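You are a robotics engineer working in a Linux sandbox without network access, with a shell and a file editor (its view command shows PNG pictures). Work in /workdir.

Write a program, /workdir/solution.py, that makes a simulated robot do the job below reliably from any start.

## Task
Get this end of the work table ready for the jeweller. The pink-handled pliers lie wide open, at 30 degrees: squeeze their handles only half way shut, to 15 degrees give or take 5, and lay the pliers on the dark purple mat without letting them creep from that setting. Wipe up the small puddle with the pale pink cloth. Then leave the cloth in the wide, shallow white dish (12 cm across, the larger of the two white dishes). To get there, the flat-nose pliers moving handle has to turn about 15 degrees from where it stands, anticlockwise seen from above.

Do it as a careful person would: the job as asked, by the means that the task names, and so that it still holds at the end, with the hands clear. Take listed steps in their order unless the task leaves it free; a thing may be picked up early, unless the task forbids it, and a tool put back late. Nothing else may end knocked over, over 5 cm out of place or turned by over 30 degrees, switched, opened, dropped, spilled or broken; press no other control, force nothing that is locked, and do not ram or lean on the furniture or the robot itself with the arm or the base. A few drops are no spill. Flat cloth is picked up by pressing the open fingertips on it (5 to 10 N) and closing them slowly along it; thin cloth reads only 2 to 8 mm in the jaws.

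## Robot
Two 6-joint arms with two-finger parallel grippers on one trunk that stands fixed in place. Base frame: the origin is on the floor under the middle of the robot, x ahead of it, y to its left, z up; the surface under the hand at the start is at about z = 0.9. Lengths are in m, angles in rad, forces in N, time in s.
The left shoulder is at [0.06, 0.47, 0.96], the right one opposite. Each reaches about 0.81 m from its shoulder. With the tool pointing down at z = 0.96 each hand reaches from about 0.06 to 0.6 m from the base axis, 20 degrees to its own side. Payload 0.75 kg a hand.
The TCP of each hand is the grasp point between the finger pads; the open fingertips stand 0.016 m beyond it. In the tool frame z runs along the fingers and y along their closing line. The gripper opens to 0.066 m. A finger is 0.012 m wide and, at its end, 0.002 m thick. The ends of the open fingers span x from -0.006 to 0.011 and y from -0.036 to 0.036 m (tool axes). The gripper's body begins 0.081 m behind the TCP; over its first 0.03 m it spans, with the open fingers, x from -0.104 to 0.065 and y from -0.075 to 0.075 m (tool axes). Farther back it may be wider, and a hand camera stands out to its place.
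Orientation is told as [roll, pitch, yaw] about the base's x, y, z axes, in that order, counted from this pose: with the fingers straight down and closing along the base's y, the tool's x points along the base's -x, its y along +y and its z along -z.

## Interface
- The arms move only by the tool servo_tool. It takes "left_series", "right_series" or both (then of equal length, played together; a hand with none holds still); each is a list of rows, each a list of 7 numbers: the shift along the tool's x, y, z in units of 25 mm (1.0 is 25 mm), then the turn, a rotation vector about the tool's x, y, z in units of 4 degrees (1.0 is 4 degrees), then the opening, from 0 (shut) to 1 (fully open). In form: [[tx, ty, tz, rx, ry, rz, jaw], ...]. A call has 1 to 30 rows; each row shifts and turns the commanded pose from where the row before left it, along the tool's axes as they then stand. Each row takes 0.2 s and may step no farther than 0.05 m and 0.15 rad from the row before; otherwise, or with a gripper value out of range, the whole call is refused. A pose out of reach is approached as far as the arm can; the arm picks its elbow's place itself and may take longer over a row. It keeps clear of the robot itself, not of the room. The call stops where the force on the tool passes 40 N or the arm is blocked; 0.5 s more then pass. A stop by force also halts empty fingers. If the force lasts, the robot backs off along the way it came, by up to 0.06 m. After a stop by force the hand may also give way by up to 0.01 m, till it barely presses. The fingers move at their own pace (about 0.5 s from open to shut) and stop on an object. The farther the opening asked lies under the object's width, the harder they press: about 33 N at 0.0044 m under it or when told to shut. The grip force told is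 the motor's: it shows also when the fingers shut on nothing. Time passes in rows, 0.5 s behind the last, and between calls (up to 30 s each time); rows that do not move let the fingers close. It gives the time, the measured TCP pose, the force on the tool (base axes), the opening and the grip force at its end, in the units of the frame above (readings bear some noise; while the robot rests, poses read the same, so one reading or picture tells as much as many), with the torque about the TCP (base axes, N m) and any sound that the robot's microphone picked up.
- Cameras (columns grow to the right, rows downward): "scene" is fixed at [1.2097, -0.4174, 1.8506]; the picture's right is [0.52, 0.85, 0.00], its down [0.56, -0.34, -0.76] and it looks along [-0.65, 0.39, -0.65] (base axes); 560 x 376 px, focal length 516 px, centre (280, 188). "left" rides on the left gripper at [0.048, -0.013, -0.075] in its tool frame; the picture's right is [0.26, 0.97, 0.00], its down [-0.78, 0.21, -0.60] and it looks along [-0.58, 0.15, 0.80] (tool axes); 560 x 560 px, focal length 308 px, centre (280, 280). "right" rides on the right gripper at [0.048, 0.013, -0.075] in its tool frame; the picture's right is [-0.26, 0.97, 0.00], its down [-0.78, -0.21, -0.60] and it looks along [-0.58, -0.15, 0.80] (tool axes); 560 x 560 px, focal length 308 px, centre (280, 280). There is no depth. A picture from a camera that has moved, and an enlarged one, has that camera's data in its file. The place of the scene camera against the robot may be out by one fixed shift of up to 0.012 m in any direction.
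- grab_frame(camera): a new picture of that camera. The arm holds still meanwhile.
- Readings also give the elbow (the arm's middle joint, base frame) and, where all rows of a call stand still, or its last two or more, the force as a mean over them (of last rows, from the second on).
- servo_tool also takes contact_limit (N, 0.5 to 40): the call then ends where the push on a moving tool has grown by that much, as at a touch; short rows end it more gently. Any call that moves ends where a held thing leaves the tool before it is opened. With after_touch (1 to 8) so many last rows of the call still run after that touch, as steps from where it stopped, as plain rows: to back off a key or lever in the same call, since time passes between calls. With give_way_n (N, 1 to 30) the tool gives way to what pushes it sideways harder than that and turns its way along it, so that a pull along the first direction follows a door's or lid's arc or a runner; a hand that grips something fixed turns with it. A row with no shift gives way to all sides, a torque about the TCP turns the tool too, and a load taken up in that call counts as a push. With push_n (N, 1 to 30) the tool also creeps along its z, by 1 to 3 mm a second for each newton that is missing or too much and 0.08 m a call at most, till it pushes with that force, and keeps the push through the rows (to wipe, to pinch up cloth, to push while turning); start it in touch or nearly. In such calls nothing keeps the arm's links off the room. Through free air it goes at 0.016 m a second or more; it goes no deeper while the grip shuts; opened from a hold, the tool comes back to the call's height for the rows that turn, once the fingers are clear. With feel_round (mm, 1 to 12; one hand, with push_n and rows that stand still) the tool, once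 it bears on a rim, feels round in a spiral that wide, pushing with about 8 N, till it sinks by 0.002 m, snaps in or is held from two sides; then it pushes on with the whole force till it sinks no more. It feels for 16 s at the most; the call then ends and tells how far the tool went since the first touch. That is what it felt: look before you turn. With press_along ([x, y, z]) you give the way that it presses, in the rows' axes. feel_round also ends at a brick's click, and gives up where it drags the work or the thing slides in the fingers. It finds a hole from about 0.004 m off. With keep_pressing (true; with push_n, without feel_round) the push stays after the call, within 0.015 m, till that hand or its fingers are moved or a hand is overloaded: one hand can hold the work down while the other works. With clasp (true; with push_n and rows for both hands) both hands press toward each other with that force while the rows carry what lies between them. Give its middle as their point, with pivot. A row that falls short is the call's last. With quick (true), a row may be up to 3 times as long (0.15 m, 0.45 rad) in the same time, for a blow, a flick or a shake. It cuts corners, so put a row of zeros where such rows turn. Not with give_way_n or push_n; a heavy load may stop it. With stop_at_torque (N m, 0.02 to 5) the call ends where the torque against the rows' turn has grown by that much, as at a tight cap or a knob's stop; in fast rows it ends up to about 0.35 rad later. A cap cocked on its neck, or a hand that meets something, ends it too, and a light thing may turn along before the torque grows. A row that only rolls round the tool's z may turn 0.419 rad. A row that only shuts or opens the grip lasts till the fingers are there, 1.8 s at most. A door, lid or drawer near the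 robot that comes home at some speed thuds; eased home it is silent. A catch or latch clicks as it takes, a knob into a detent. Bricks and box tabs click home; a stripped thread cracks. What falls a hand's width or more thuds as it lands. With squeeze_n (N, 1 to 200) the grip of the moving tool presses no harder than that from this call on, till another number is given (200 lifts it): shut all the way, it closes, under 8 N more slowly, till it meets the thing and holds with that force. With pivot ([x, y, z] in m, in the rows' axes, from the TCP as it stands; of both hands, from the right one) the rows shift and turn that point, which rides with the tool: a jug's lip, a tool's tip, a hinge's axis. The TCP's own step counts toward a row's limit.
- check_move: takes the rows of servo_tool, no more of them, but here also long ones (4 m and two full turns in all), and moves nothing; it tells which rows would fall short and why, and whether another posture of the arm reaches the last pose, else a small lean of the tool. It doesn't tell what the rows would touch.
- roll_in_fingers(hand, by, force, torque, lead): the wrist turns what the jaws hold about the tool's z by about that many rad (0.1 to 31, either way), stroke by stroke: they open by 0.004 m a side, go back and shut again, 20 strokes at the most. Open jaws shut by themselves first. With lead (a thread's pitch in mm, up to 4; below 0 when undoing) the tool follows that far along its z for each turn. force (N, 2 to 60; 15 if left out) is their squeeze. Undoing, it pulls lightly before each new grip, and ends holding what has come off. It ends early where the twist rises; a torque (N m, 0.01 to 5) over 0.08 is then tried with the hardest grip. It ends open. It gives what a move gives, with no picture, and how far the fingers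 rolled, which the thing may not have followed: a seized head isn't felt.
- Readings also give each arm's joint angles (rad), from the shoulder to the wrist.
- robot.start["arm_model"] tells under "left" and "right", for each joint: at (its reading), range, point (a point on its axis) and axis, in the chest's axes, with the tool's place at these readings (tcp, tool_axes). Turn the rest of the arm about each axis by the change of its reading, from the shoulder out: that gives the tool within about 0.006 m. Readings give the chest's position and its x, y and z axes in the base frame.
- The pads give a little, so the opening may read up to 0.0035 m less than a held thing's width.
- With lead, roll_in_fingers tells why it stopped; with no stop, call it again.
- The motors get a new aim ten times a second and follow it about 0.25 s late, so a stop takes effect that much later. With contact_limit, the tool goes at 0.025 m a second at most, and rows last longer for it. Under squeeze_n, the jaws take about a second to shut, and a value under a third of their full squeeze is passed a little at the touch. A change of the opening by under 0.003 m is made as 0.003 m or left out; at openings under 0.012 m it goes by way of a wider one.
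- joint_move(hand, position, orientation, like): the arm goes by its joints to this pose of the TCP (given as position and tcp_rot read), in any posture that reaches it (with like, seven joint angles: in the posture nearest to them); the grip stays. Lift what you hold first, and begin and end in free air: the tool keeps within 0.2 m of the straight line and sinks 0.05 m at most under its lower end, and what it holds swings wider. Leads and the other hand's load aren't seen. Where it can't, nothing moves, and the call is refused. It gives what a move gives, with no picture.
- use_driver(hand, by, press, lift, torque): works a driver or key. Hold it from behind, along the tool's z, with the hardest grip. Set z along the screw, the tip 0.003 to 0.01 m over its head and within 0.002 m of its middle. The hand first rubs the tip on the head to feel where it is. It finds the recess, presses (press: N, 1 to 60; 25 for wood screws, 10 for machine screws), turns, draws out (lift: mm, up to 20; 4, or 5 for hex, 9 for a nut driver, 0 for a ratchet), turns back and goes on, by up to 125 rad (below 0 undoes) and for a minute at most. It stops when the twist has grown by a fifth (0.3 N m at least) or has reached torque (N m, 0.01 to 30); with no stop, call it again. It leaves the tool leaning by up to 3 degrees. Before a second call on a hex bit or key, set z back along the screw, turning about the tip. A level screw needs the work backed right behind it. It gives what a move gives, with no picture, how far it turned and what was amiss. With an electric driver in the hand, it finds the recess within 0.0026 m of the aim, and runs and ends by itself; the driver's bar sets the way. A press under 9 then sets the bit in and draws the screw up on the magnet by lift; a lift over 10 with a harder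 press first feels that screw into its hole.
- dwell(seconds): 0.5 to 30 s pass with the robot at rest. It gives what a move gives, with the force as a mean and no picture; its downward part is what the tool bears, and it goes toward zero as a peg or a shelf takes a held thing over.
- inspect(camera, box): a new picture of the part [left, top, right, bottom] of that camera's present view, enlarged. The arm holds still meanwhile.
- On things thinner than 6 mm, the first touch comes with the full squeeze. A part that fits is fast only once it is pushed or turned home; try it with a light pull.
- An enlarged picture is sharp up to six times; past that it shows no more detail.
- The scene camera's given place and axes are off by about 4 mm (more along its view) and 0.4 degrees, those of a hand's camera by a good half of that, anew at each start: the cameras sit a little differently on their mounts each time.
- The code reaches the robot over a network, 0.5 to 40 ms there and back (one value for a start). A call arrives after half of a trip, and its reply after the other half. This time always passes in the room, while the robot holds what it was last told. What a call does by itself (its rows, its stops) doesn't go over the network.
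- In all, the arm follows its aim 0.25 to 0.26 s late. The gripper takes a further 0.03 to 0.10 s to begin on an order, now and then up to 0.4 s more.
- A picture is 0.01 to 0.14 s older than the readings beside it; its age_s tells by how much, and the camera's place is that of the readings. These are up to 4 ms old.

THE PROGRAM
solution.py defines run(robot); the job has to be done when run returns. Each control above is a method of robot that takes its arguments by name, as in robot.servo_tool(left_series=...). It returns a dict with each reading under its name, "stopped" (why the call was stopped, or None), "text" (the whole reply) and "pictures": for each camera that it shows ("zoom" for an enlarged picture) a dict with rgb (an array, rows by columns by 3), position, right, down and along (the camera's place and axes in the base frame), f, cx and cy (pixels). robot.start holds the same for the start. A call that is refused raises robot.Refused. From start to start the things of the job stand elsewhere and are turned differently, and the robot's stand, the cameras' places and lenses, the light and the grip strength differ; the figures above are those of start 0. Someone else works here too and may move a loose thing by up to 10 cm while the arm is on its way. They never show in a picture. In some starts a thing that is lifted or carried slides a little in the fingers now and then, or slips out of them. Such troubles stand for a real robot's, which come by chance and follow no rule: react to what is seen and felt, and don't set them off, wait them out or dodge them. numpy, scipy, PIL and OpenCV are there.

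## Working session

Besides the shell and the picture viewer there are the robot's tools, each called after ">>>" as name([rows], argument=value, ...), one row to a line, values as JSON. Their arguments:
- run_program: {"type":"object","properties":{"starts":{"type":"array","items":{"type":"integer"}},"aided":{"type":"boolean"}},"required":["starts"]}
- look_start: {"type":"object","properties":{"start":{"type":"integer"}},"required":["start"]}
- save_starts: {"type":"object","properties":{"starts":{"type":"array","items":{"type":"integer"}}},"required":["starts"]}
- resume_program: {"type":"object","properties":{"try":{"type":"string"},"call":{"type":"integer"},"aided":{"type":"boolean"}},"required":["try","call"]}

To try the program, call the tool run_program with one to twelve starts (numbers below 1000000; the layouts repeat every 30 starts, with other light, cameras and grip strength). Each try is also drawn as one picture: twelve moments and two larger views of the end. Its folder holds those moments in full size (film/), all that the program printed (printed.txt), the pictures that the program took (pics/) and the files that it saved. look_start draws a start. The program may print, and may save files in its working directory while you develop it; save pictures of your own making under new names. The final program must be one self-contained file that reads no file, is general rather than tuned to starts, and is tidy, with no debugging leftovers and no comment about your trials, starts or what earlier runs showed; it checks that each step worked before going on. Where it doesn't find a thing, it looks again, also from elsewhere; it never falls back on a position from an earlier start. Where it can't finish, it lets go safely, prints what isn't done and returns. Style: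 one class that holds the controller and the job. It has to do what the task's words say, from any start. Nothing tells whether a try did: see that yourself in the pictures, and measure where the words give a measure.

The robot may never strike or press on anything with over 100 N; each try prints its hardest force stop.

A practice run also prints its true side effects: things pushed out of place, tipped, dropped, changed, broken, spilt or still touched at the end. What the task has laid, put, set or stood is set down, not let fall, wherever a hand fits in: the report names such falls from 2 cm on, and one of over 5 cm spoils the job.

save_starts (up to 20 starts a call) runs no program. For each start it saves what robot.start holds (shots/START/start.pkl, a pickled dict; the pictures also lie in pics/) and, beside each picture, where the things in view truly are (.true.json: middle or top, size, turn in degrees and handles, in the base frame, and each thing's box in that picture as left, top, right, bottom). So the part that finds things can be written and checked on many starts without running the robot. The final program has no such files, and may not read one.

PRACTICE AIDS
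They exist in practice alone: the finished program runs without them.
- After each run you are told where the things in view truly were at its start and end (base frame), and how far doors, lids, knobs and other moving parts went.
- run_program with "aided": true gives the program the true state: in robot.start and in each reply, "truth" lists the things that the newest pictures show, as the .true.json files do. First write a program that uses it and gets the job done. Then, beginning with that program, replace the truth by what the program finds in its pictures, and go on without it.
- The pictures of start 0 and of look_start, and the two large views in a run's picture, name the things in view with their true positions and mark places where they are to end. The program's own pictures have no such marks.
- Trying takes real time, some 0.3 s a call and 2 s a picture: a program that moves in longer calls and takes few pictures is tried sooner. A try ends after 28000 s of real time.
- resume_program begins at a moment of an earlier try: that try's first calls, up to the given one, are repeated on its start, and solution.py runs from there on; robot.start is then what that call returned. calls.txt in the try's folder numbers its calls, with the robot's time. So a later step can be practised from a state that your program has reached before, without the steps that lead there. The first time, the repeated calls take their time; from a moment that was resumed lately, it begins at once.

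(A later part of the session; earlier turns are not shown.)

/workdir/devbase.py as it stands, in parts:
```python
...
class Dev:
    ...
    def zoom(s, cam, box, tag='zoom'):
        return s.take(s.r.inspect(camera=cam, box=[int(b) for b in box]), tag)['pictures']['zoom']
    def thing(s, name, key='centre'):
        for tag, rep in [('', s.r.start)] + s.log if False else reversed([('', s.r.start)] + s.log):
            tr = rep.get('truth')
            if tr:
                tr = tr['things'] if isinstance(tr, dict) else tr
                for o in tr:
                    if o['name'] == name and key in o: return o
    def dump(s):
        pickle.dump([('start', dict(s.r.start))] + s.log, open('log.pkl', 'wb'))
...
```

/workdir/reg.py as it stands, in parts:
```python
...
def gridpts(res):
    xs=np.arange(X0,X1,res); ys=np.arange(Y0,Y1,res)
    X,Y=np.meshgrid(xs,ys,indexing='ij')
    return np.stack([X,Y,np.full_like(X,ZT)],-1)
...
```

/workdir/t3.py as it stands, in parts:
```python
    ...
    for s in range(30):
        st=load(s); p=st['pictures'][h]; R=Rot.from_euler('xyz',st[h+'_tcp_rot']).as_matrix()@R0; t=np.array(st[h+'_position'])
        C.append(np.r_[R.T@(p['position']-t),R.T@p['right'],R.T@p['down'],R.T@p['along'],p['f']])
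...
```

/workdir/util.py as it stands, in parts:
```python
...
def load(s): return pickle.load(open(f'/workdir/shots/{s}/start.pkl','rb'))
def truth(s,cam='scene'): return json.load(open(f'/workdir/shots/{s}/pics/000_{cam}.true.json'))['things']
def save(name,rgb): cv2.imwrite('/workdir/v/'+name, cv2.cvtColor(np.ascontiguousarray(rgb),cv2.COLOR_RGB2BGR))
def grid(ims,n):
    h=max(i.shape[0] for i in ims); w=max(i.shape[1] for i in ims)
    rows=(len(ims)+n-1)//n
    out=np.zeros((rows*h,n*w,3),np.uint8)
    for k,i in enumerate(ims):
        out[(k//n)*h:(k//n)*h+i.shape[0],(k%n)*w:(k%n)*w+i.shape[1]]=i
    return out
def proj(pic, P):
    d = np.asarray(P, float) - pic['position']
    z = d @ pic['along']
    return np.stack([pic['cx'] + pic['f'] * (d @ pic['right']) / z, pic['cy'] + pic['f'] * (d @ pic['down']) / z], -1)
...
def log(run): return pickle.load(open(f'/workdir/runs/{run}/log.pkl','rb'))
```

View /workdir/v/a.png

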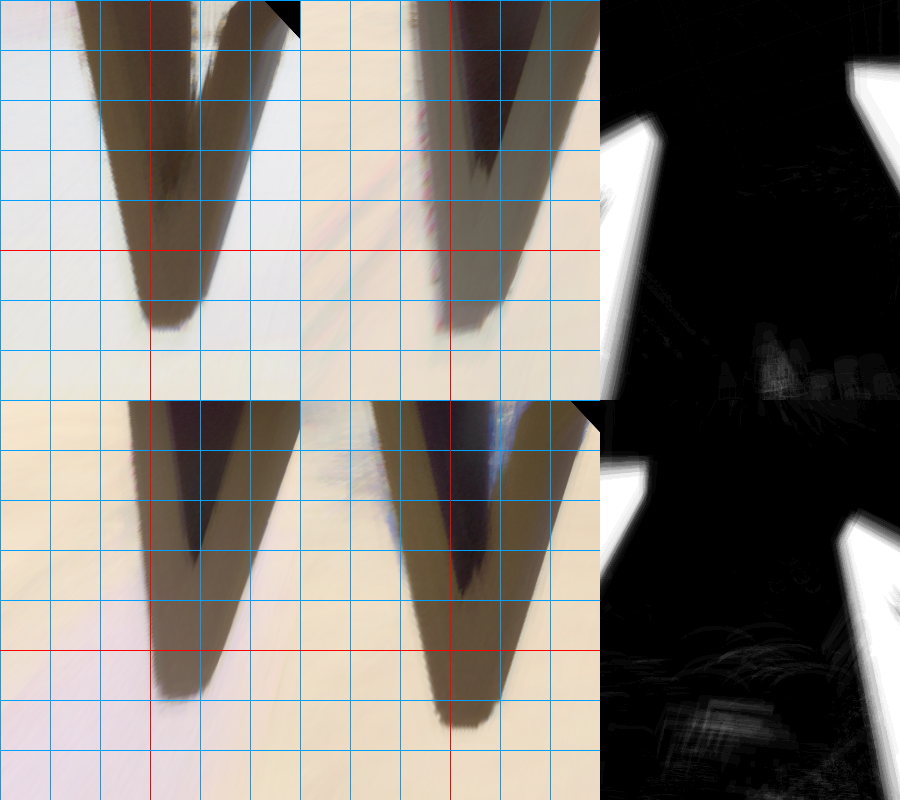

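```bash
cd /workdir; cat > t4.py <<'E'
from util import *
import re
from scipy.spatial.transform import Rotation as Rot
np.set_printoptions(precision=1,suppress=True,linewidth=200)
R0=np.diag([-1.,1,-1])
def fk(m,q,chest=np.array([0,0,0.96])):
    R=np.eye(3); t=np.zeros(3); ax=[];pt=[]
    for j in range(7):
        a=R@np.array(m['axis'][j]); p=R@np.array(m['point'][j])+t
        if j!=2:
            a/=np.linalg.norm(a); ax.append(a); pt.append(p+chest)
            Q=Rot.from_rotvec(a*(q[j]-m['at'][j])).as_matrix(); R=Q@R; t=Q@(t-p)+p
    tcp=R@np.array(m['tcp'])+t+chest; A=R@np.array(m['tool_axes']).T
    J=np.array([np.r_[np.cross(a,tcp-p),a] for a,p in zip(ax,pt)]).T
    return tcp,A,J
for run in ('004_start5','004_start20'):
  L=log(run); st=dict(L[0][1]); M=st['arm_model']
  cmd={h:(np.array(st[h+'_position']),Rot.from_euler('xyz',st[h+'_tcp_rot']).as_matrix()@R0) for h in('left','right')}
  for i,(tag,r) in enumerate(L):
    if tag=='move':
        t=L[i+1][0]; h=t.split()[0]; v=[float(x) for x in re.findall(r'-?\d+\.?\d*',t)]
        p=np.array(v[:3]); sh=np.array([0.06,0.47 if h=='left' else -0.47]); rad=np.arctan2(*(p[:2]-sh)[::-1])
        ax=np.array([np.sin(rad),-np.cos(rad),0]); R=Rot.from_rotvec(ax*np.radians(v[4])).as_matrix()@Rot.from_euler('z',np.radians(v[3])).as_matrix()@R0
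        p0=np.array(st[h+'_position']); Ra=Rot.from_euler('xyz',st[h+'_tcp_rot']).as_matrix()@R0
        pc,Rc=cmd[h]; pc=pc+Rc@Ra.T@(p-p0); Rc=Rc@Ra.T@R; cmd[h]=(pc,Rc)
        q0=np.array(st[h+'_joint angles'])
        st.update(r); q=np.array(st[h+'_joint angles']); tcp,A,J=fk(M[h],q)
        p1=np.array(st[h+'_position']); R1=Rot.from_euler('xyz',st[h+'_tcp_rot']).as_matrix()@R0
        dq=np.linalg.solve(J,np.r_[pc-p1,Rot.from_matrix(Rc@R1.T).as_rotvec()])
        tau=J.T@np.r_[st[h+'_ft_force'],st[h+'_moment']]
        print(h[0],'fk',np.round(np.linalg.norm(tcp-p1)*1000,1),'lag',(pc-p1)*1000,'dq',dq*1000,'tau',np.round(tau*10),'moved',np.sign(np.delete(q-q0,2)).astype(int))
E
python3 t4.py
```

```text
r fk 0.4 lag [ 4.3  3.3 -2.8] dq [ -0.3  15.8 -13.8  -0.2  -7.    2.7] tau [ 5. 15. 50.  1. 36.  1.] moved [-1  1 -1  0 -1 -1]
r fk 0.5 lag [ 2.4  0.7 -2.8] dq [ -0.3   0.8   9.1  -2.8 -20.7   0.6] tau [ 4. 18. 51.  1. 37.  0.] moved [-1  1  1  1 -1 -1]
r fk 0.8 lag [-0.  -1.1 -3.2] dq [-0.   2.2  6.9 -4.4 -4.3 -0.7] tau [ 1. 22. 60.  1. 40.  0.] moved [-1  1 -1 -1  1 -1]
r fk 0.5 lag [ 0.8 -0.3  1.4] dq [ 1.5 -0.3 -4.4 -7.1  1.2 -6.8] tau [ 1. 28. 56.  0. 37.  1.] moved [ 0  1 -1  1  1 -1]
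r fk 0.4 lag [-0.7  0.6  2.7] dq [ 2.7 -3.9 -2.5 -2.7  2.3 -6.8] tau [-4.  3. 10. -2.  7.  1.] moved [ 0  0 -1 -1  1 -1]
r fk 0.6 lag [-0.8 -0.2  0.3] dq [-0.1 -8.1 12.6  1.8 -9.2  4.9] tau [-3. 10. 21. -1. 14.  0.] moved [ 1  1 -1  0  1  1]
r fk 0.7 lag [-0.8 -2.5  3.2] dq [ -2.6 -13.1  11.2  -1.8  -2.9   5.8] tau [  1. -18. -29.  -0. -17.  -0.] moved [ 0  0  1  1 -1  1]
r fk 0.7 lag [-4.8 -0.7  7.4] dq [  8.6 -28.6  13.4  -4.6  -2.9  14.5] tau [ -3.  -5. -46.  -1. -28.  -0.] moved [ 1 -1  1 -1 -1  1]
r fk 0.6 lag [-2.2 -2.2  7.3] dq [  1.3 -23.7   7.   -3.9   0.2  -8. ] tau [ -6.  -1. -44.  -2. -31.   1.] moved [ 1 -1  1 -1 -1 -1]
r fk 0.4 lag [-1.3 -2.6 -6. ] dq [ -2.5   1.2  18.8  -0.7 -11.5  -6.8] tau [  4. -17. -17.   2.  -1.   0.] moved [-1  1  1 -1 -1 -1]
r fk 0.6 lag [-0.6  2.2  0.5] dq [ 1.4  0.4 -0.9  5.5 -6.2 -8.6] tau [-6. 20. 56. -3. 40.  0.] moved [ 1  1 -1  1 -1 -1]
r fk 0.2 lag [-2.6 -5.3  2.4] dq [-10.2 -16.8   9.1   2.1   7.4  -0.7] tau [  1.  -2. -38.  -0. -27.   0.] moved [-1 -1  1  1  1  1]
l fk 0.5 lag [-0.8  1.7 12. ] dq [ -0.3 -31.1  15.5  -0.5 -17.7  -6.5] tau [  1. -16. -63.   0. -52.   0.] moved [-1 -1  1 -1 -1 -1]
l fk 0.9 lag [ 0.9 -1.1 -8.7] dq [  0.8  11.6   7.8  -2.6 -11.3  -3.9] tau [ -0. -16.  -1.  -1.   8.   0.] moved [-1  1  1  1 -1 -1]
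l fk 0.2 lag [ -0.7  -0.2 -10.7] dq [ 2.7 17.2  2.7 -4.9 -1.7  1. ] tau [ -7. -28. -20.  -1.  -3.   1.] moved [ 0  1  1 -1 -1  0]
l fk 0.7 lag [ 3.4 -2.5 -5.2] dq [ -1.3  17.5 -11.3  -3.4  -8.   -6.1] tau [ 3.  9. 46.  1. 33.  0.] moved [-1  1 -1 -1 -1 -1]
l fk 0.5 lag [-2.7  1.9 13.1] dq [  1.8 -34.1  12.2   1.3  -3.5  -0.7] tau [ -2.  26.   1.  -2. -15.  -0.] moved [ 1 -1 -1 -1  1  1]
r fk 0.5 lag [ 2.4 -0.7 -5. ] dq [ -4.3   4.8   9.8  -1.1 -11.2  -4.5] tau [ 4. 16. 51.  2. 32.  0.] moved [-1  1 -1  1  1 -1]
r fk 0.5 lag [ 4.  -1.5 -8.7] dq [ -5.2  15.    4.7  -4.2 -12.4 -11.5] tau [  4. -26. -20.   2.  -2.   0.] moved [-1  1  1  1 -1 -1]
r fk 1.0 lag [ 3.5 -1.3 -5.1] dq [ -3.9  18.1 -13.5  -5.1   4.3  -6.6] tau [ 3. 21. 58.  2. 38.  0.] moved [-1  1 -1 -1  1 -1]
r fk 0.6 lag [ 1.1  0.6 -0.5] dq [ 2.9  6.5 -9.5 -7.8  3.7 -4.7] tau [-0. 31. 56.  1. 35.  0.] moved [-1  1 -1  1  1 -1]
r fk 0.6 lag [-0.2  0.7  2.5] dq [ 2.4 -7.8  4.8 -2.4 -7.2 -4.1] tau [-4.  3. 12. -1. 12.  0.] moved [ 1  0 -1 -1  1 -1]
r fk 0.4 lag [-0.9 -0.2 10.6] dq [  1.7 -20.7  -0.6  -2.6  -0.6   7.1] tau [ -2.  -5. -33.  -2. -27.   0.] moved [ 0 -1  1  1 -1  1]
r fk 0.3 lag [-1.1 -0.5 16.8] dq [  1.8 -32.8  -0.9  -3.4  -2.    6.9] tau [  0.  30.   6.   1. -14.  -1.] moved [ 0 -1 -1  0  1  1]
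r fk 0.3 lag [-5.1 -1.1  9. ] dq [  9.1 -36.6  18.5  -5.7  -9.8   6.8] tau [ -6.  -3. -46.  -2. -29.  -0.] moved [ 1 -1  1 -1 -1  1]
r fk 0.5 lag [-0.6 -1.3  8.7] dq [  0.7 -19.6  -3.4  -4.5   4.7  -7.6] tau [ -1.   2. -46.   1. -31.   1.] moved [ 1 -1  1  0 -1 -1]
r fk 0.5 lag [ 2.4 -2.8 -5.8] dq [ -8.4  12.8   2.6  -1.7  -1.7 -11.5] tau [  3. -19. -16.   1.   1.  -0.] moved [-1  1  1 -1 -1 -1]
r fk 0.3 lag [-3.2 -0.7 -3. ] dq [  2.1  -8.8  23.9   4.9 -12.1 -11.4] tau [-3. 19. 59. -1. 42.  0.] moved [ 1  1 -1  1 -1 -1]
r fk 0.2 lag [-4.1 -3.3  4.5] dq [  0.4 -21.5   6.9  -1.8   5.8  10.3] tau [  4.   1. -42.   1. -31.  -1.] moved [-1 -1  1  1  1  1]
l fk 0.4 lag [ 1.4  5.2 12.9] dq [ -7.6 -33.2  15.2   0.1 -10.  -14.4] tau [  3. -16. -68.   2. -56.   1.] moved [-1 -1  1 -1 -1 -1]
l fk 0.5 lag [  1.5  -0.5 -10.7] dq [-1.2 17.6  2.5 -1.3 -2.9 -5.1] tau [ -3. -38. -29.  -2.  -6.  -0.] moved [-1  0  1  1 -1 -1]
l fk 0.3 lag [-0.4 -0.1 -9.9] dq [ 2.  14.   6.8 -4.  -7.6  3.4] tau [  2. -28. -20.   0.  -3.  -0.] moved [ 1  1  1 -1 -1  0]
l fk 0.7 lag [ 3.7 -1.7 -2.5] dq [ -2.5  11.2  -7.3  -3.  -11.6  -5.3] tau [ 1.  8. 51.  1. 38.  1.] moved [-1  1 -1 -1 -1 -1]
l fk 0.6 lag [-4.5  0.8 15.9] dq [  7.2 -34.2   3.1  -1.1   6.2   8.3] tau [-6. 38. 18. -4. -7. -0.] moved [ 1 -1 -1 -1  1  1]
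```

```bash
cd /workdir; cat > t5.py <<'E'
from util import *
import reg
np.set_printoptions(precision=2,suppress=True,linewidth=200)
ims=[]
for s in range(30):
    st=load(s); p=st['pictures']['scene']
    P=reg.gridpts(0.003); q=(proj(p,P)-0.5).astype(np.float32)
    o=cv2.remap(p['rgb'],q[...,0],q[...,1],cv2.INTER_LINEAR).astype(float)
    m=(o[...,0]>o[...,2]*1.2)&(o[...,0]>90)&(o[...,1]>o[...,2])
    wood=np.median(o[m],0)
    print(s,wood,end=' | ' if s%4<3 else '\n')
    im=np.clip(o/wood*[215,185,140],0,255).astype(np.uint8)[::-1,::-1].copy(); cv2.putText(im,str(s),(5,20),0,0.6,(255,0,0),2)
    ims.append(im)
save('a.png',grid(ims,5))
E
python3 t5.py
```

```text
0 [234. 201. 153.] | 1 [254. 220. 158.] | 2 [229. 202. 162.] | 3 [232. 190. 147.]
4 [217. 192. 154.] | 5 [220. 187. 149.] | 6 [233. 194. 143.] | 7 [212. 187. 151.]
8 [218. 187. 143.] | 9 [254. 223. 170.] | 10 [226. 206. 172.] | 11 [211. 188. 143.]
12 [238. 192. 139.] | 13 [193. 178. 149.] | 14 [241. 194. 143.] | 15 [237. 203. 161.]
16 [237. 203. 158.] | 17 [247. 210. 157.] | 18 [230. 203. 156.] | 19 [218. 196. 155.]
20 [219. 189. 152.] | 21 [249. 209. 158.] | 22 [223. 199. 150.] | 23 [212. 187. 154.]
24 [233. 196. 151.] | 25 [239. 213. 171.] | 26 [177. 151. 118.] | 27 [205. 179. 139.]
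28 [241. 210. 163.] | 29 [222. 195. 155.] | 
```

View /workdir/v/a.png

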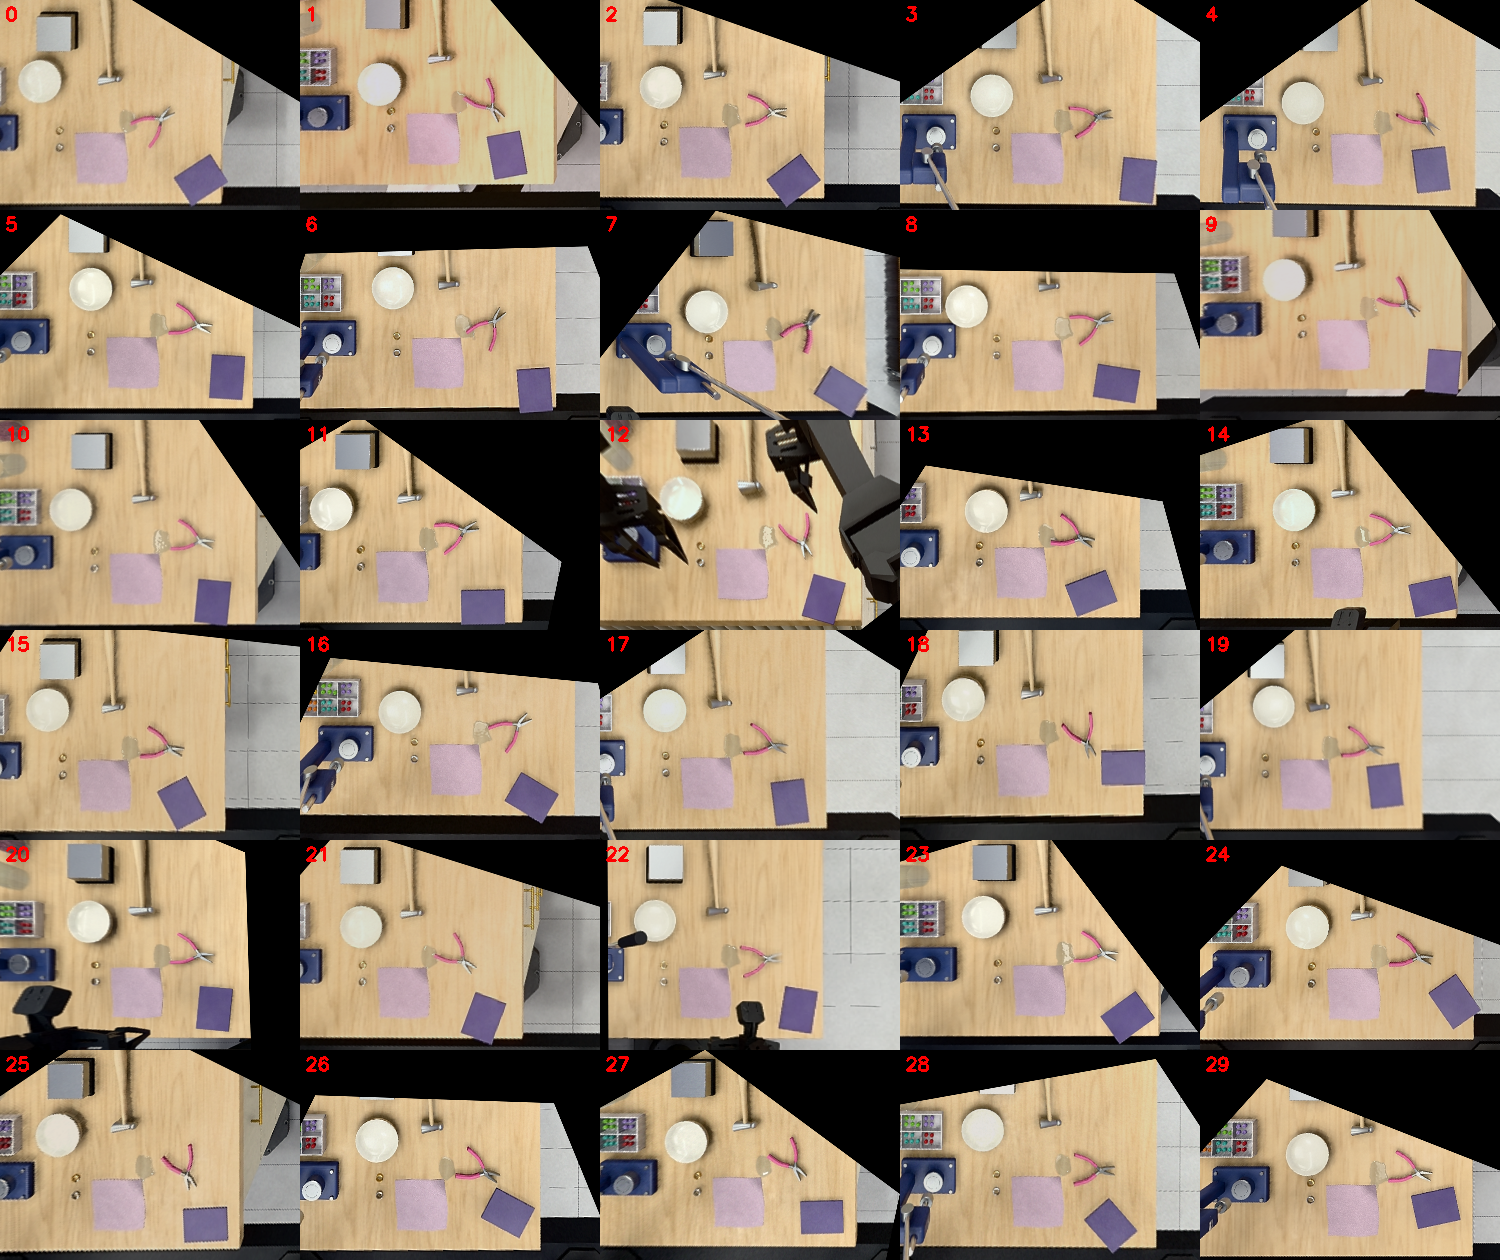

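>>> save_starts(starts=[30,31,32,33,34,35,36,37,38,39,40,41,42,43,44,45,46,47,48,49])

```text
shots/30: start.pkl, pics/000_scene.true.json, pics/000_right.true.json, pics/000_left.true.json
shots/31: start.pkl, pics/000_scene.true.json, pics/000_right.true.json, pics/000_left.true.json
shots/32: start.pkl, pics/000_scene.true.json, pics/000_right.true.json, pics/000_left.true.json
shots/33: start.pkl, pics/000_scene.true.json, pics/000_right.true.json, pics/000_left.true.json
shots/34: start.pkl, pics/000_scene.true.json, pics/000_right.true.json, pics/000_left.true.json
shots/35: start.pkl, pics/000_scene.true.json, pics/000_right.true.json, pics/000_left.true.json
shots/36: start.pkl, pics/000_scene.true.json, pics/000_right.true.json, pics/000_left.true.json
shots/37: start.pkl, pics/000_scene.true.json, pics/000_right.true.json, pics/000_left.true.json
shots/38: start.pkl, pics/000_scene.true.json, pics/000_right.true.json, pics/000_left.true.json
shots/39: start.pkl, pics/000_scene.true.json, pics/000_right.true.json, pics/000_left.true.json
shots/40: start.pkl, pics/000_scene.true.json, pics/000_right.true.json, pics/000_left.true.json
shots/41: start.pkl, pics/000_scene.true.json, pics/000_right.true.json, pics/000_left.true.json
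shots/42: start.pkl, pics/000_scene.true.json, pics/000_right.true.json, pics/000_left.true.json
shots/43: start.pkl, pics/000_scene.true.json, pics/000_right.true.json, pics/000_left.true.json
shots/44: start.pkl, pics/000_scene.true.json, pics/000_right.true.json, pics/000_left.true.json
shots/45: start.pkl, pics/000_scene.true.json, pics/000_right.true.json, pics/000_left.true.json
shots/46: start.pkl, pics/000_scene.true.json, pics/000_right.true.json, pics/000_left.true.json
shots/47: start.pkl, pics/000_scene.true.json, pics/000_right.true.json, pics/000_left.true.json
shots/48: start.pkl, pics/000_scene.true.json, pics/000_right.true.json, pics/000_left.true.json
shots/49: start.pkl, pics/000_scene.true.json, pics/000_right.true.json, pics/000_left.true.json
```

```bash
cd /workdir; mkdir -p src; cat > src/a_head.py <<'E'
"""Half shut the pliers and lay them on the mat, wipe up the puddle, leave the cloth in the dish.

All places are kept in the frame of a table map made from the scene camera. The hands' cameras are
matched to that map, which tells how far each hand truly stands from where its motors say it is.
"""
import cv2
import numpy as np
from scipy import ndimage
from scipy.spatial.transform import Rotation

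TABLE = 0.9
AREA = (0.2, 0.86, -0.56, 0.6)          # the part of the table plane that is searched: x and y limits
UP = np.array([0.0, 0.0, 1.0])
WOOD = np.array([215.0, 185.0, 140.0], np.float32)   # every picture is balanced to this wood colour

# The robot.
HANDS = ('left', 'right')
DOWN = np.diag([-1.0, 1.0, -1.0])
OPENING = 0.066
TIP = 0.016                             # fingertips beyond the TCP
PAD_X = 0.0035                          # middle of the fingertip along the tool's x

# The pliers: the middle line of one grip when they are shut, from the pivot toward the grip's end.
GRIP_LINE = np.array([[15.2, 8.4], [30.1, 15.7], [44.9, 20.6], [57.6, 21.8], [87.1, 21.9]]) / 1000
GRIP_RADIUS = 0.0047
PLIERS_HALF_HEIGHT = 0.005


def turn(vector):
    return Rotation.from_rotvec(vector).as_matrix()


def rotvec(matrix):
    return Rotation.from_matrix(matrix).as_rotvec()


def wrap(angle):
    return (angle + np.pi) % (2 * np.pi) - np.pi


def heading(angle):
    return np.array([np.cos(angle), np.sin(angle), 0.0])


def bearing(vector):
    return float(np.arctan2(vector[1], vector[0]))


def unit(vector):
    return vector / (np.linalg.norm(vector, axis=-1, keepdims=True) + 1e-12)


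def at_height(point, z):
    return np.array([point[0], point[1], z])


def aim(yaw, lean=0.0, toward=0.0):
    """Tool axes: pointing down and turned by yaw, then with the fingertips swung toward a bearing."""
    return turn(lean * heading(toward - np.pi / 2)) @ turn(yaw * UP) @ DOWN


def swing_and_yaw(axes):
    """The lean (a level rotation vector) and the yaw that make up these tool axes."""
    side = np.cross(-UP, axes[:, 2])
    swing = unit(side) * np.arctan2(np.linalg.norm(side), -axes[2, 2])
    return swing, bearing(-(turn(-swing) @ axes)[:, 0])


def project(view, points):
    """Pixel coordinates (pixel middles are whole numbers) and depth of points in a view."""
    local = (np.asarray(points, float) - view['position']) @ view['axes']
    depth = local[..., 2]
    return local[..., :2] / np.maximum(depth, 1e-3)[..., None] * view['f'] + view['centre'], depth


def onto_plane(view, pixels, z):
    """Where the rays of these pixels meet the level plane at height z."""
    flat = (np.asarray(pixels, float) - view['centre']) / view['f']
    rays = np.concatenate([flat, np.ones_like(flat[..., :1])], -1) @ view['axes'].T
    return view['position'] + rays * ((z - view['position'][2]) / np.minimum(rays[..., 2:], -1e-3))


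def plane_grid(limits, cell, z):
    xs, ys = np.arange(limits[0], limits[1], cell), np.arange(limits[2], limits[3], cell)
    x, y = np.meshgrid(xs, ys, indexing='ij')
    return np.stack([x, y, np.full_like(x, z)], -1)


def around(point, reach):
    return (point[0] - reach, point[0] + reach, point[1] - reach, point[1] + reach)


def from_above(view, grid, steepness=0.3):
    """The view resampled on a level grid, and where that is really seen (not hidden by the black robot)."""
    pixels, depth = project(view, grid)
    height, width = view['image'].shape[:2]
    u, v = (np.clip(pixels[..., k], -9, 2000).astype(np.float32) for k in (0, 1))
    seen = (depth > 0.02) & (u > 1) & (u < width - 2) & (v > 1) & (v < height - 2)
    seen &= cv2.remap(view['hidden'], u, v, cv2.INTER_NEAREST) == 0
    seen &= unit(view['position'] - grid)[..., 2] > steepness
    return cv2.remap(view['image'], u, v, cv2.INTER_LINEAR) * seen[..., None], seen


def blur(values, sigma, mask=None):
    """Gaussian blur; with a mask, the mean of the masked values only."""
    values = values.astype(np.float32)
    if mask is None:
        return cv2.GaussianBlur(values, (0, 0), sigma)
    weight = mask.astype(np.float32)
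    total = cv2.GaussianBlur(weight, (0, 0), sigma) + 1e-6
    if values.ndim == 3:
        weight, total = weight[..., None], total[..., None]
    return cv2.GaussianBlur(values * weight, (0, 0), sigma) / total


def grow(mask, cells):
    """Widen a mask by so many cells, or narrow it if the number is negative."""
    disc = cv2.getStructuringElement(cv2.MORPH_ELLIPSE, (2 * abs(cells) + 1,) * 2)
    return (cv2.dilate if cells > 0 else cv2.erode)(mask.astype(np.uint8), disc) > 0


def pattern(image, seen):
    """The fine pattern of a picture of the table, free of its brightness and contrast."""
    r, g, b = cv2.split(np.log(image + 8))
    layers = cv2.merge([(r + g + b) / 3, 2 * (r - b), 2 * g - r - b])
    band = blur(layers, 1.5, seen) - blur(layers, 4.5, seen)
    strength = np.sqrt(blur((band ** 2).sum(2), 6, seen) + 0.006 ** 2)
    return band * (seen / strength)[..., None].astype(np.float32)


def grip_lines(pliers):
    """The middle lines of the two grips for pliers given as (x, y, z, bearing of the grips, opening)."""
    lines = []
    for side in (1, -1):
        line = np.c_[GRIP_LINE * [1, side], np.zeros(len(GRIP_LINE))]
        lines.append(pliers[:3] + line @ turn((pliers[3] + side * pliers[4] / 2) * UP).T)
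    return lines


def grip_solids(pliers):
    """The two grips as a list of convex pieces."""
    solids = []
    angles = np.arange(8)[:, None] * np.pi / 4 + np.pi / 8
    for line in grip_lines(pliers):
        across = np.cross(UP, unit(np.gradient(line, axis=0)))
        rings = [p + GRIP_RADIUS * (np.cos(angles) * a + np.sin(angles) * UP) for p, a in zip(line, across)]
        solids += [np.vstack(pair) for pair in zip(rings, rings[1:])]
    return solids


def outline(view, solids, corner, shape):
    """How much of each pixel in a window of the view these convex solids cover."""
    canvas = np.zeros((shape[0] * 3, shape[1] * 3), np.uint8)
    for solid in solids:
        pixels = np.clip((project(view, solid)[0] - corner) * 3 + 1, -9000, 9000)
        cv2.fillConvexPoly(canvas, cv2.convexHull(np.round(pixels * 16).astype(np.int32)), 255, cv2.LINE_8, 4)
    return cv2.resize(canvas, shape[::-1], interpolation=cv2.INTER_AREA).astype(np.float32) / 255


def fit_outline(view, cover, seen, solids_of, guess, spread, blurs):
    """Adjust the parameters of a shape till its outline matches a soft mask; gives them and the overlap."""
    pixels = project(view, np.vstack(solids_of(guess)))[0]
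    margin = int(4 * blurs[0] + 6)
    low = np.clip(pixels.min(0) - margin, 0, cover.shape[::-1]).astype(int)
    high = np.clip(pixels.max(0) + margin, 0, cover.shape[::-1]).astype(int)
    if (high - low).min() < 12:
        return guess, 0.0
    cover, seen = (a[low[1]:high[1], low[0]:high[0]] for a in (cover, seen))
    nudges = np.diag(spread) / 15
    state = np.array(guess, float)

    def drawn(parameters):
        return outline(view, solids_of(parameters), low, cover.shape) * seen

    for sigma in blurs:
        for _ in range(3):
            miss = blur(cover * seen - drawn(state), sigma).ravel()
            slopes = np.stack([blur(drawn(state + d) - drawn(state - d), sigma).ravel() * 7.5 for d in nudges], 1)
            step = np.linalg.solve(slopes.T @ slopes + 0.3 * np.eye(len(state)),
                                   slopes.T @ miss - 0.3 * (state - guess) / spread)
            state += np.clip(step, -1, 1) * spread
    model = drawn(state)
    near = grow(model > 0.3, 4) & seen
    return state, float(np.minimum(model, cover)[near].sum() / (np.maximum(model, cover)[near].sum() + 20))


def make_view(picture):
    """A picture with its camera, balanced on the wood's colour."""
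    axes = np.stack([picture[name] for name in ('right', 'down', 'along')], 1)
    view = {'position': np.array(picture['position'], float), 'axes': turn(rotvec(axes)), 'f': picture['f'],
            'centre': np.array([picture['cx'], picture['cy']]) - 0.5}
    image = cv2.GaussianBlur(picture['rgb'].astype(np.float32), (0, 0), 0.7)
    rows, columns = np.mgrid[0:image.shape[0]:4, 0:image.shape[1]:4]
    x, y, _ = np.moveaxis(onto_plane(view, np.stack([columns, rows], -1), TABLE), -1, 0)
    colours = image[::4, ::4][(x > AREA[0]) & (x < AREA[1]) & (y > AREA[2]) & (y < AREA[3])]
    r, g, b = colours.T
    woody = colours[(r > 1.17 * b) & (g > 1.07 * b) & (r >= g) & (r > 90)]
    if len(woody) > 100:
        image *= WOOD / np.median(woody, 0)
    view['image'] = image
    view['hidden'] = grow(grow(image.max(2) < 58, -1), 5).astype(np.uint8)
    return view


def pinkness(image):
    """Red over green, as on the grips; red things with no blue in them don't count."""
    r, g, b = cv2.split(image)
    return np.where(b > 0.9 * g, r - g, np.minimum(r - g, 35))


def find_pliers(view, base=TABLE, guess=None):
    """The pliers in a view as (x, y, z, bearing of the grips, opening) and how well they fit, or None."""
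    z = base + PLIERS_HALF_HEIGHT
    if guess is None:
        cell, half = 0.002, 50
        grid = plane_grid(AREA, cell, z)
        image, seen = from_above(view, grid)
        pink = np.clip((pinkness(image) - 50) / 30, 0, 1)
        evidence = np.pad((pink - 0.3) * seen, half).astype(np.float32)
        best = 25
        for opening in np.radians([0, 10, 20, 30]):
            for angle in np.radians(np.arange(0, 360, 8)):
                shape = np.zeros((2 * half + 1,) * 2, np.float32)
                for line in grip_lines(np.array([0, 0, 0, angle, opening])):
                    cv2.polylines(shape, [np.round(line[:, 1::-1] / cell + half).astype(np.int32)], False, 1, 3)
                _, score, _, (j, i) = cv2.minMaxLoc(cv2.matchTemplate(evidence, shape, cv2.TM_CCORR))
                if score > best:
                    best, guess = score, np.r_[grid[i, j], angle, opening]
        if guess is None:
            return None
    pink = pinkness(view['image'])
    covered = outline(view, grip_solids(guess), np.zeros(2), pink.shape) > 0.5
    if covered.sum() < 20:
        return None
    level = max(np.percentile(pink[grow(covered, 4)], 90), 70)
    cover = np.clip((pink - (level + 30) / 2) / (0.6 * (level - 30)) + 0.5, 0, 1)
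    sight = guess[:3] - view['position']
    per_mm = view['f'] / np.linalg.norm(sight) / 1000

    def pliers_of(state):
        return np.r_[view['position'] + (at_height(state, z) - view['position']) * state[2], state[3:]]

    state, overlap = fit_outline(view, cover, view['hidden'] == 0, lambda s: grip_solids(pliers_of(s)),
                                 np.r_[guess[:2], 1.0, guess[3:]], np.array([0.006, 0.006, 0.04, 0.15, 0.15]),
                                 [max(1.0, 3 * per_mm), max(0.8, 1.2 * per_mm), max(0.7, 0.6 * per_mm)])
    return pliers_of(state), overlap
E
cat > t6.py <<'E'
import time
from util import log,load,truth,save,grid as ggrid
exec(open('src/a_head.py').read())
np.set_printoptions(precision=4,suppress=True,linewidth=200)
for s in range(0,50):
    t=time.time(); v=make_view(load(s)['pictures']['scene']); r=find_pliers(v)
    T={o['name']:o for o in truth(s)}
    if r is None: print(s,None); continue
    p,q=r; pv=np.array(T['flat-nose pliers moving handle']['pivot'])
    pp=onto_plane(v,project(v,p[:3])[0],0.905)
    print(s,'d',np.round((pp-pv)[:2]*1000),'z %.3f'%p[2],'dyaw %.1f'%np.degrees(wrap(p[3]-np.radians(T['flat-nose pliers']['yaw']+165))),'open %.1f'%np.degrees(p[4]),'q %.2f'%q,'%.1fs'%(time.time()-t))
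E
python3 t6.py | awk 'NR%3==1'
```

```text
0 d [-14.   9.] z 0.880 dyaw 0.0 open 33.0 q 0.77 2.7s
3 d [-15.   3.] z 0.873 dyaw -0.3 open 33.7 q 0.85 2.5s
6 d [-1.  1.] z 0.871 dyaw 0.2 open 32.9 q 0.85 2.8s
9 d [  8. -13.] z 0.866 dyaw -0.3 open 33.0 q 0.83 2.4s
12 d [  5. -13.] z 0.871 dyaw 0.2 open 34.8 q 0.77 2.9s
15 d [-4.  0.] z 0.869 dyaw -0.7 open 34.1 q 0.79 2.9s
18 d [-4. -7.] z 0.881 dyaw -0.3 open 33.2 q 0.82 3.1s
21 d [6. 4.] z 0.857 dyaw 0.4 open 33.6 q 0.84 2.1s
24 d [2. 3.] z 0.885 dyaw -0.3 open 33.6 q 0.88 2.3s
27 d [6. 1.] z 0.870 dyaw 0.2 open 33.3 q 0.86 2.3s
30 d [ -8. -10.] z 0.867 dyaw 0.6 open 32.5 q 0.74 3.0s
33 d [-10.  -5.] z 0.882 dyaw -0.5 open 33.4 q 0.82 2.2s
36 d [-12.  -1.] z 0.869 dyaw 0.8 open 33.6 q 0.84 2.1s
39 d [10. 12.] z 0.871 dyaw 0.6 open 32.7 q 0.82 1.9s
42 d [10. -3.] z 0.882 dyaw 1.3 open 33.1 q 0.85 2.8s
45 d [-11.   1.] z 0.869 dyaw -0.7 open 32.3 q 0.78 2.1s
48 d [ -3. -10.] z 0.882 dyaw -0.0 open 32.3 q 0.83 1.7s
```

```bash
cd /workdir; cat > exp.py <<'E'
def run(robot):
    d = Dev(robot)
    try:
        sc = robot.start['pictures']['scene']
        def zoom_at(c, r, tag):
            q = proj(sc, np.array([[c[0] + a * r, c[1] + b * r, c[2]] for a in (-1, 1) for b in (-1, 1)]))
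            lo, hi = q.min(0), q.max(0)
            d.zoom('scene', [max(0, lo[0]), max(0, lo[1]), min(560, hi[0]), min(376, hi[1])], tag)
        cl = np.array(d.thing('polishing cloth')['centre'])
        piv = np.array(d.thing('flat-nose pliers moving handle')['pivot'])
        yaw = np.radians(d.thing('flat-nose pliers')['yaw'] + 165)
        zoom_at(piv + 0.035 * np.array([np.cos(yaw), np.sin(yaw), 0]), 0.065, 'pliers')
        zoom_at(np.array(d.thing('bead mat')['centre']), 0.085, 'mat')
        zoom_at(cl + [0.08, -0.05, 0], 0.22, 'all')
    finally:
        d.dump()
E
cat devbase.py exp.py > solution.py
```

```text
(no output)
```

>>> run_program(starts=[1,12,22,26], aided=true)

```text
start 1: the program ran to its end; ended at 0 s after 3 calls; force stops 0; side effects: none; picture: runs/006_start1/film.png
truly, at the start (base frame, m): flat-nose pliers moving handle middle [0.57, -0.167, 0.905], turned to 30.0 degrees (shut 0.0, open 30.0); flat-nose pliers middle [0.534, -0.147, 0.905], turned -126.0 degrees; bead mat top [0.389, -0.212, 0.904], turned 10.0 degrees; polishing cloth middle [0.438, 0.006, 0.901], its own corners [[0.511, 0.085, 0.902], [0.364, 0.079, 0.902], [0.366, -0.068, 0.901], [0.513, -0.061, 0.901]], 100% lying open; drip dish top [0.607, 0.149, 0.904], turned 177.0 degrees; plain ring middle [0.47, 0.13, 0.903], turned 180.0 degrees; plain ring middle [0.52, 0.13, 0.903], turned 180.0 degrees; bead mat middle [0.389, -0.212, 0.902], turned 10.0 degrees; ring reducing press ram middle [0.52, 0.31, 1.037], slid to -0.0 (shut 0.0, open 0.046); drip dish middle [0.607, 0.149, 0.911], turned 177.0 degrees; ring reducing press lever middle [0.55, 0.284, 1.203], turned to -0.0 degrees (shut 0.0, open 65.0)
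truly, at the end (base frame, m): flat-nose pliers moving handle middle [0.57, -0.167, 0.905], turned to 30.0 degrees (shut 0.0, open 30.0); flat-nose pliers middle [0.534, -0.147, 0.905], turned -126.0 degrees; bead mat top [0.389, -0.212, 0.904], turned 10.0 degrees; polishing cloth middle [0.438, 0.006, 0.901], its own corners [[0.511, 0.085, 0.902], [0.364, 0.079, 0.902], [0.366, -0.068, 0.901], [0.513, -0.061, 0.901]], 100% lying open; drip dish top [0.607, 0.149, 0.904], turned 177.0 degrees; plain ring middle [0.47, 0.13, 0.903], turned 180.0 degrees; plain ring middle [0.52, 0.13, 0.903], turned 180.0 degrees; bead mat middle [0.389, -0.212, 0.902], turned 10.0 degrees; ring reducing press ram middle [0.52, 0.31, 1.037], slid to -0.0 (shut 0.0, open 0.046); drip dish middle [0.607, 0.149, 0.911], turned 177.0 degrees; ring reducing press lever middle [0.55, 0.284, 1.203], turned to -0.0 degrees (shut 0.0, open 65.0)
truly, parts that move: flat-nose pliers moving handle turns from 0 (shut) to 30 (open) degrees: 30 at the start, 30 to 30 on the way, 30 at the end; ring reducing press ram slides from 0 (shut) to 46 (open) mm: -0 at the start, -0 to -0 on the way, -0 at the end; ring reducing press lever turns from 0 (shut) to 65 (open) degrees: -0 at the start, -0 to -0 on the way, -0 at the end

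start 12: the program ran to its end; ended at 0 s after 3 calls; force stops 0; side effects: none; picture: runs/006_start12/film.png
truly, at the start (base frame, m): flat-nose pliers moving handle middle [0.513, -0.186, 0.905], turned to 30.0 degrees (shut 0.0, open 30.0); flat-nose pliers middle [0.484, -0.156, 0.905], turned -143.0 degrees; bead mat top [0.311, -0.238, 0.904], turned 164.0 degrees; polishing cloth middle [0.388, 0.006, 0.901], its own corners [[0.461, 0.085, 0.902], [0.314, 0.079, 0.902], [0.316, -0.068, 0.901], [0.463, -0.061, 0.901]], 100% lying open; drip dish top [0.592, 0.173, 0.904], turned -165.0 degrees; bead mat middle [0.311, -0.238, 0.902], turned 164.0 degrees; plain ring middle [0.42, 0.13, 0.903], turned 180.0 degrees; plain ring middle [0.47, 0.13, 0.903], turned 180.0 degrees; ring reducing press lever middle [0.5, 0.284, 1.203], turned to -0.0 degrees (shut 0.0, open 65.0); drip dish middle [0.592, 0.173, 0.911], turned -165.0 degrees; glass bead middle [0.571, 0.323, 0.909], turned 161.0 degrees; glass bead middle [0.589, 0.321, 0.909], turned 176.0 degrees
truly, at the end (base frame, m): flat-nose pliers moving handle middle [0.513, -0.186, 0.905], turned to 30.0 degrees (shut 0.0, open 30.0); flat-nose pliers middle [0.484, -0.156, 0.905], turned -143.0 degrees; bead mat top [0.311, -0.238, 0.904], turned 164.0 degrees; polishing cloth middle [0.388, 0.006, 0.901], its own corners [[0.461, 0.085, 0.902], [0.314, 0.079, 0.902], [0.316, -0.068, 0.901], [0.463, -0.061, 0.901]], 100% lying open; drip dish top [0.592, 0.173, 0.904], turned -165.0 degrees; bead mat middle [0.311, -0.238, 0.902], turned 164.0 degrees; plain ring middle [0.42, 0.13, 0.903], turned 180.0 degrees; plain ring middle [0.47, 0.13, 0.903], turned 180.0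 degrees; ring reducing press lever middle [0.5, 0.284, 1.203], turned to -0.0 degrees (shut 0.0, open 65.0); drip dish middle [0.592, 0.173, 0.911], turned -165.0 degrees; glass bead middle [0.571, 0.323, 0.909], turned 161.0 degrees; glass bead middle [0.589, 0.321, 0.909], turned 176.0 degrees
truly, parts that move: flat-nose pliers moving handle turns from 0 (shut) to 30 (open) degrees: 30 at the start, 30 to 30 on the way, 30 at the end; ring reducing press lever turns from 0 (shut) to 65 (open) degrees: -0 at the start, -0 to -0 on the way, -0 at the end

start 22: the program ran to its end; ended at 0 s after 3 calls; force stops 0; side effects: none; picture: runs/006_start22/film.png
truly, at the start (base frame, m): flat-nose pliers moving handle middle [0.508, -0.044, 0.905], turned to 30.0 degrees (shut 0.0, open 30.0); flat-nose pliers middle [0.472, -0.064, 0.905], turned -68.0 degrees; bead mat top [0.337, -0.174, 0.904], turned -9.0 degrees; polishing cloth middle [0.388, 0.107, 0.901], its own corners [[0.461, 0.185, 0.902], [0.314, 0.179, 0.902], [0.316, 0.032, 0.901], [0.463, 0.039, 0.901]], 100% lying open; drip dish top [0.6, 0.26, 0.904], turned -59.0 degrees; plain ring middle [0.42, 0.23, 0.903], turned -180.0 degrees; plain ring middle [0.47, 0.23, 0.903], turned -180.0 degrees; bead mat middle [0.337, -0.174, 0.902], turned -9.0 degrees; ring reducing press ram middle [0.47, 0.41, 1.037], slid to -0.0 (shut 0.0, open 0.046); ring reducing press lever middle [0.5, 0.384, 1.203], turned to -0.0 degrees (shut 0.0, open 65.0); drip dish middle [0.6, 0.26, 0.911], turned -59.0 degrees
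truly, at the end (base frame, m): flat-nose pliers moving handle middle [0.508, -0.044, 0.905], turned to 30.0 degrees (shut 0.0, open 30.0); flat-nose pliers middle [0.472, -0.064, 0.905], turned -68.0 degrees; bead mat top [0.337, -0.174, 0.904], turned -9.0 degrees; polishing cloth middle [0.388, 0.107, 0.901], its own corners [[0.461, 0.185, 0.902], [0.314, 0.179, 0.902], [0.316, 0.032, 0.901], [0.463, 0.039, 0.901]], 100% lying open; drip dish top [0.6, 0.26, 0.904], turned -59.0 degrees; plain ring middle [0.42, 0.23, 0.903], turned -180.0 degrees; plain ring middle [0.47, 0.23, 0.903], turned -180.0 degrees; bead mat middle [0.337, -0.174, 0.902], turned -9.0 degrees; ring reducing press ram middle [0.47, 0.41, 1.037], slid to -0.0 (shut 0.0, open 0.046); ring reducing press lever middle [0.5, 0.384, 1.203], turned to -0.0 degrees (shut 0.0, open 65.0); drip dish middle [0.6, 0.26, 0.911], turned -59.0 degrees
truly, parts that move: flat-nose pliers moving handle turns from 0 (shut) to 30 (open) degrees: 30 at the start, 30 to 30 on the way, 30 at the end; ring reducing press ram slides from 0 (shut) to 46 (open) mm: -0 at the start, -0 to -0 on the way, -0 at the end; ring reducing press lever turns from 0 (shut) to 65 (open) degrees: -0 at the start, -0 to -0 on the way, -0 at the end

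start 26: the program ran to its end; ended at 0 s after 3 calls; force stops 0; side effects: none; picture: runs/006_start26/film.png
truly, at the start (base frame, m): flat-nose pliers moving handle middle [0.522, -0.112, 0.905], turned to 30.0 degrees (shut 0.0, open 30.0); flat-nose pliers middle [0.481, -0.111, 0.905], turned -99.0 degrees; bead mat top [0.365, -0.201, 0.904], turned 62.0 degrees; polishing cloth middle [0.388, 0.057, 0.901], its own corners [[0.461, 0.135, 0.902], [0.314, 0.129, 0.902], [0.316, -0.018, 0.901], [0.463, -0.011, 0.901]], 100% lying open; drip dish top [0.595, 0.183, 0.904], turned -51.0 degrees; bead mat middle [0.365, -0.201, 0.902], turned 62.0 degrees; plain ring middle [0.42, 0.18, 0.903], turned -180.0 degrees; plain ring middle [0.47, 0.18, 0.903], turned -180.0 degrees; ring reducing press ram middle [0.47, 0.36, 1.037], slid to -0.0 (shut 0.0, open 0.046); ring reducing press lever middle [0.5, 0.334, 1.203], turned to -0.0 degrees (shut 0.0, open 65.0); drip dish middle [0.595, 0.183, 0.911], turned -51.0 degrees; glass bead middle [0.571, 0.373, 0.909], turned 161.0 degrees; glass bead middle [0.57, 0.389, 0.909], turned -178.0 degrees; glass bead middle [0.589, 0.372, 0.909], turned 176.0 degrees
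truly, at the end (base frame, m): flat-nose pliers moving handle middle [0.522, -0.112, 0.905], turned to 30.0 degrees (shut 0.0, open 30.0); flat-nose pliers middle [0.481, -0.111, 0.905], turned -99.0 degrees; bead mat top [0.365, -0.201, 0.904], turned 62.0 degrees; polishing cloth middle [0.388, 0.057, 0.901], its own corners [[0.461, 0.135, 0.902], [0.314, 0.129, 0.902], [0.316, -0.018, 0.901], [0.463, -0.011, 0.901]], 100% lying open; drip dish top [0.595, 0.183, 0.904], turned -51.0 degrees; bead mat middle [0.365, -0.201, 0.902], turned 62.0 degrees; plain ring middle [0.42, 0.18, 0.903], turned -180.0 degrees; plain ring middle [0.47, 0.18, 0.903], turned -180.0 degrees; ring reducing press ram middle [0.47, 0.36, 1.037], slid to -0.0 (shut 0.0, open 0.046); ring reducing press lever middle [0.5, 0.334, 1.203], turned to -0.0 degrees (shut 0.0, open 65.0); drip dish middle [0.595, 0.183, 0.911], turned -51.0 degrees; glass bead middle [0.571, 0.373, 0.909], turned 161.0 degrees; glass bead middle [0.57, 0.389, 0.909], turned -178.0 degrees; glass bead middle [0.589, 0.372, 0.909], turned 176.0 degrees
truly, parts that move: flat-nose pliers moving handle turns from 0 (shut) to 30 (open) degrees: 30 at the start, 30 to 30 on the way, 30 at the end; ring reducing press ram slides from 0 (shut) to 46 (open) mm: -0 at the start, -0 to -0 on the way, -0 at the end; ring reducing press lever turns from 0 (shut) to 65 (open) degrees: -0 at the start, -0 to -0 on the way, -0 at the end
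```

```bash
cd /workdir; cat > t7.py <<'E'
from util import log,load,truth,save,grid as ggrid
exec(open('src/a_head.py').read())
np.set_printoptions(precision=1,suppress=True,linewidth=200)
ims=[]; res=[]
for s in (1,12,22,26):
    L=dict(log(f'006_start{s}')); T={o['name']:o for o in L['start']['truth']}
    vm=make_view(L['mat']['pictures']['zoom']); r,g,b=cv2.split(vm['image'])
    cov=np.clip(((b-g)+45)/(50+45)*1.0,0,1); cov=np.clip((cov-0.5)*2+0.5,0,1)
    m=T['bead mat']; c=onto_plane(vm,np.array(ndimage.center_of_mass(grow(cov>0.9,-4)))[::-1],0.902)
    def box(st):
        c0=vm['position']+(at_height(st,0.902)-vm['position'])*st[2]
        return [c0+np.array([[a*.065,b*.05,z*.002] for a in(-1,1) for b in(-1,1) for z in(-1,1)])@turn(st[3]*UP).T]
    st,q=fit_outline(vm,cov,vm['hidden']==0,box,np.r_[c[:2],1,np.radians(m['yaw'])],np.array([.005,.005,.04,.05]),[4,2,1])
    v=make_view(L['pliers']['pictures']['zoom']); p,qq=find_pliers(v)
    k=(v['position'][2]-p[2])/(v['position'][2]-0.905)
    print(s,'mat scale %.3f q %.2f'%(st[2],q),'pliers scale %.3f open %.1f q %.2f'%(k,np.degrees(p[4]),qq))
    im=np.clip(v['image'],0,255).astype(np.uint8); o=outline(v,grip_solids(p),np.zeros(2),im.shape[:2])>0.5
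    im[o&~grow(o,-1)]=(0,255,0); ims.append(im)
save('a.png',ggrid(ims,2))
E
python3 t7.py
```

```text
1 mat scale 1.009 q 0.99 pliers scale 1.015 open 32.5 q 0.94
12 mat scale 1.014 q 0.99 pliers scale 1.022 open 32.7 q 0.90
22 mat scale 1.014 q 0.98 pliers scale 1.029 open 31.9 q 0.94
26 mat scale 1.015 q 0.99 pliers scale 1.015 open 32.0 q 0.92
```

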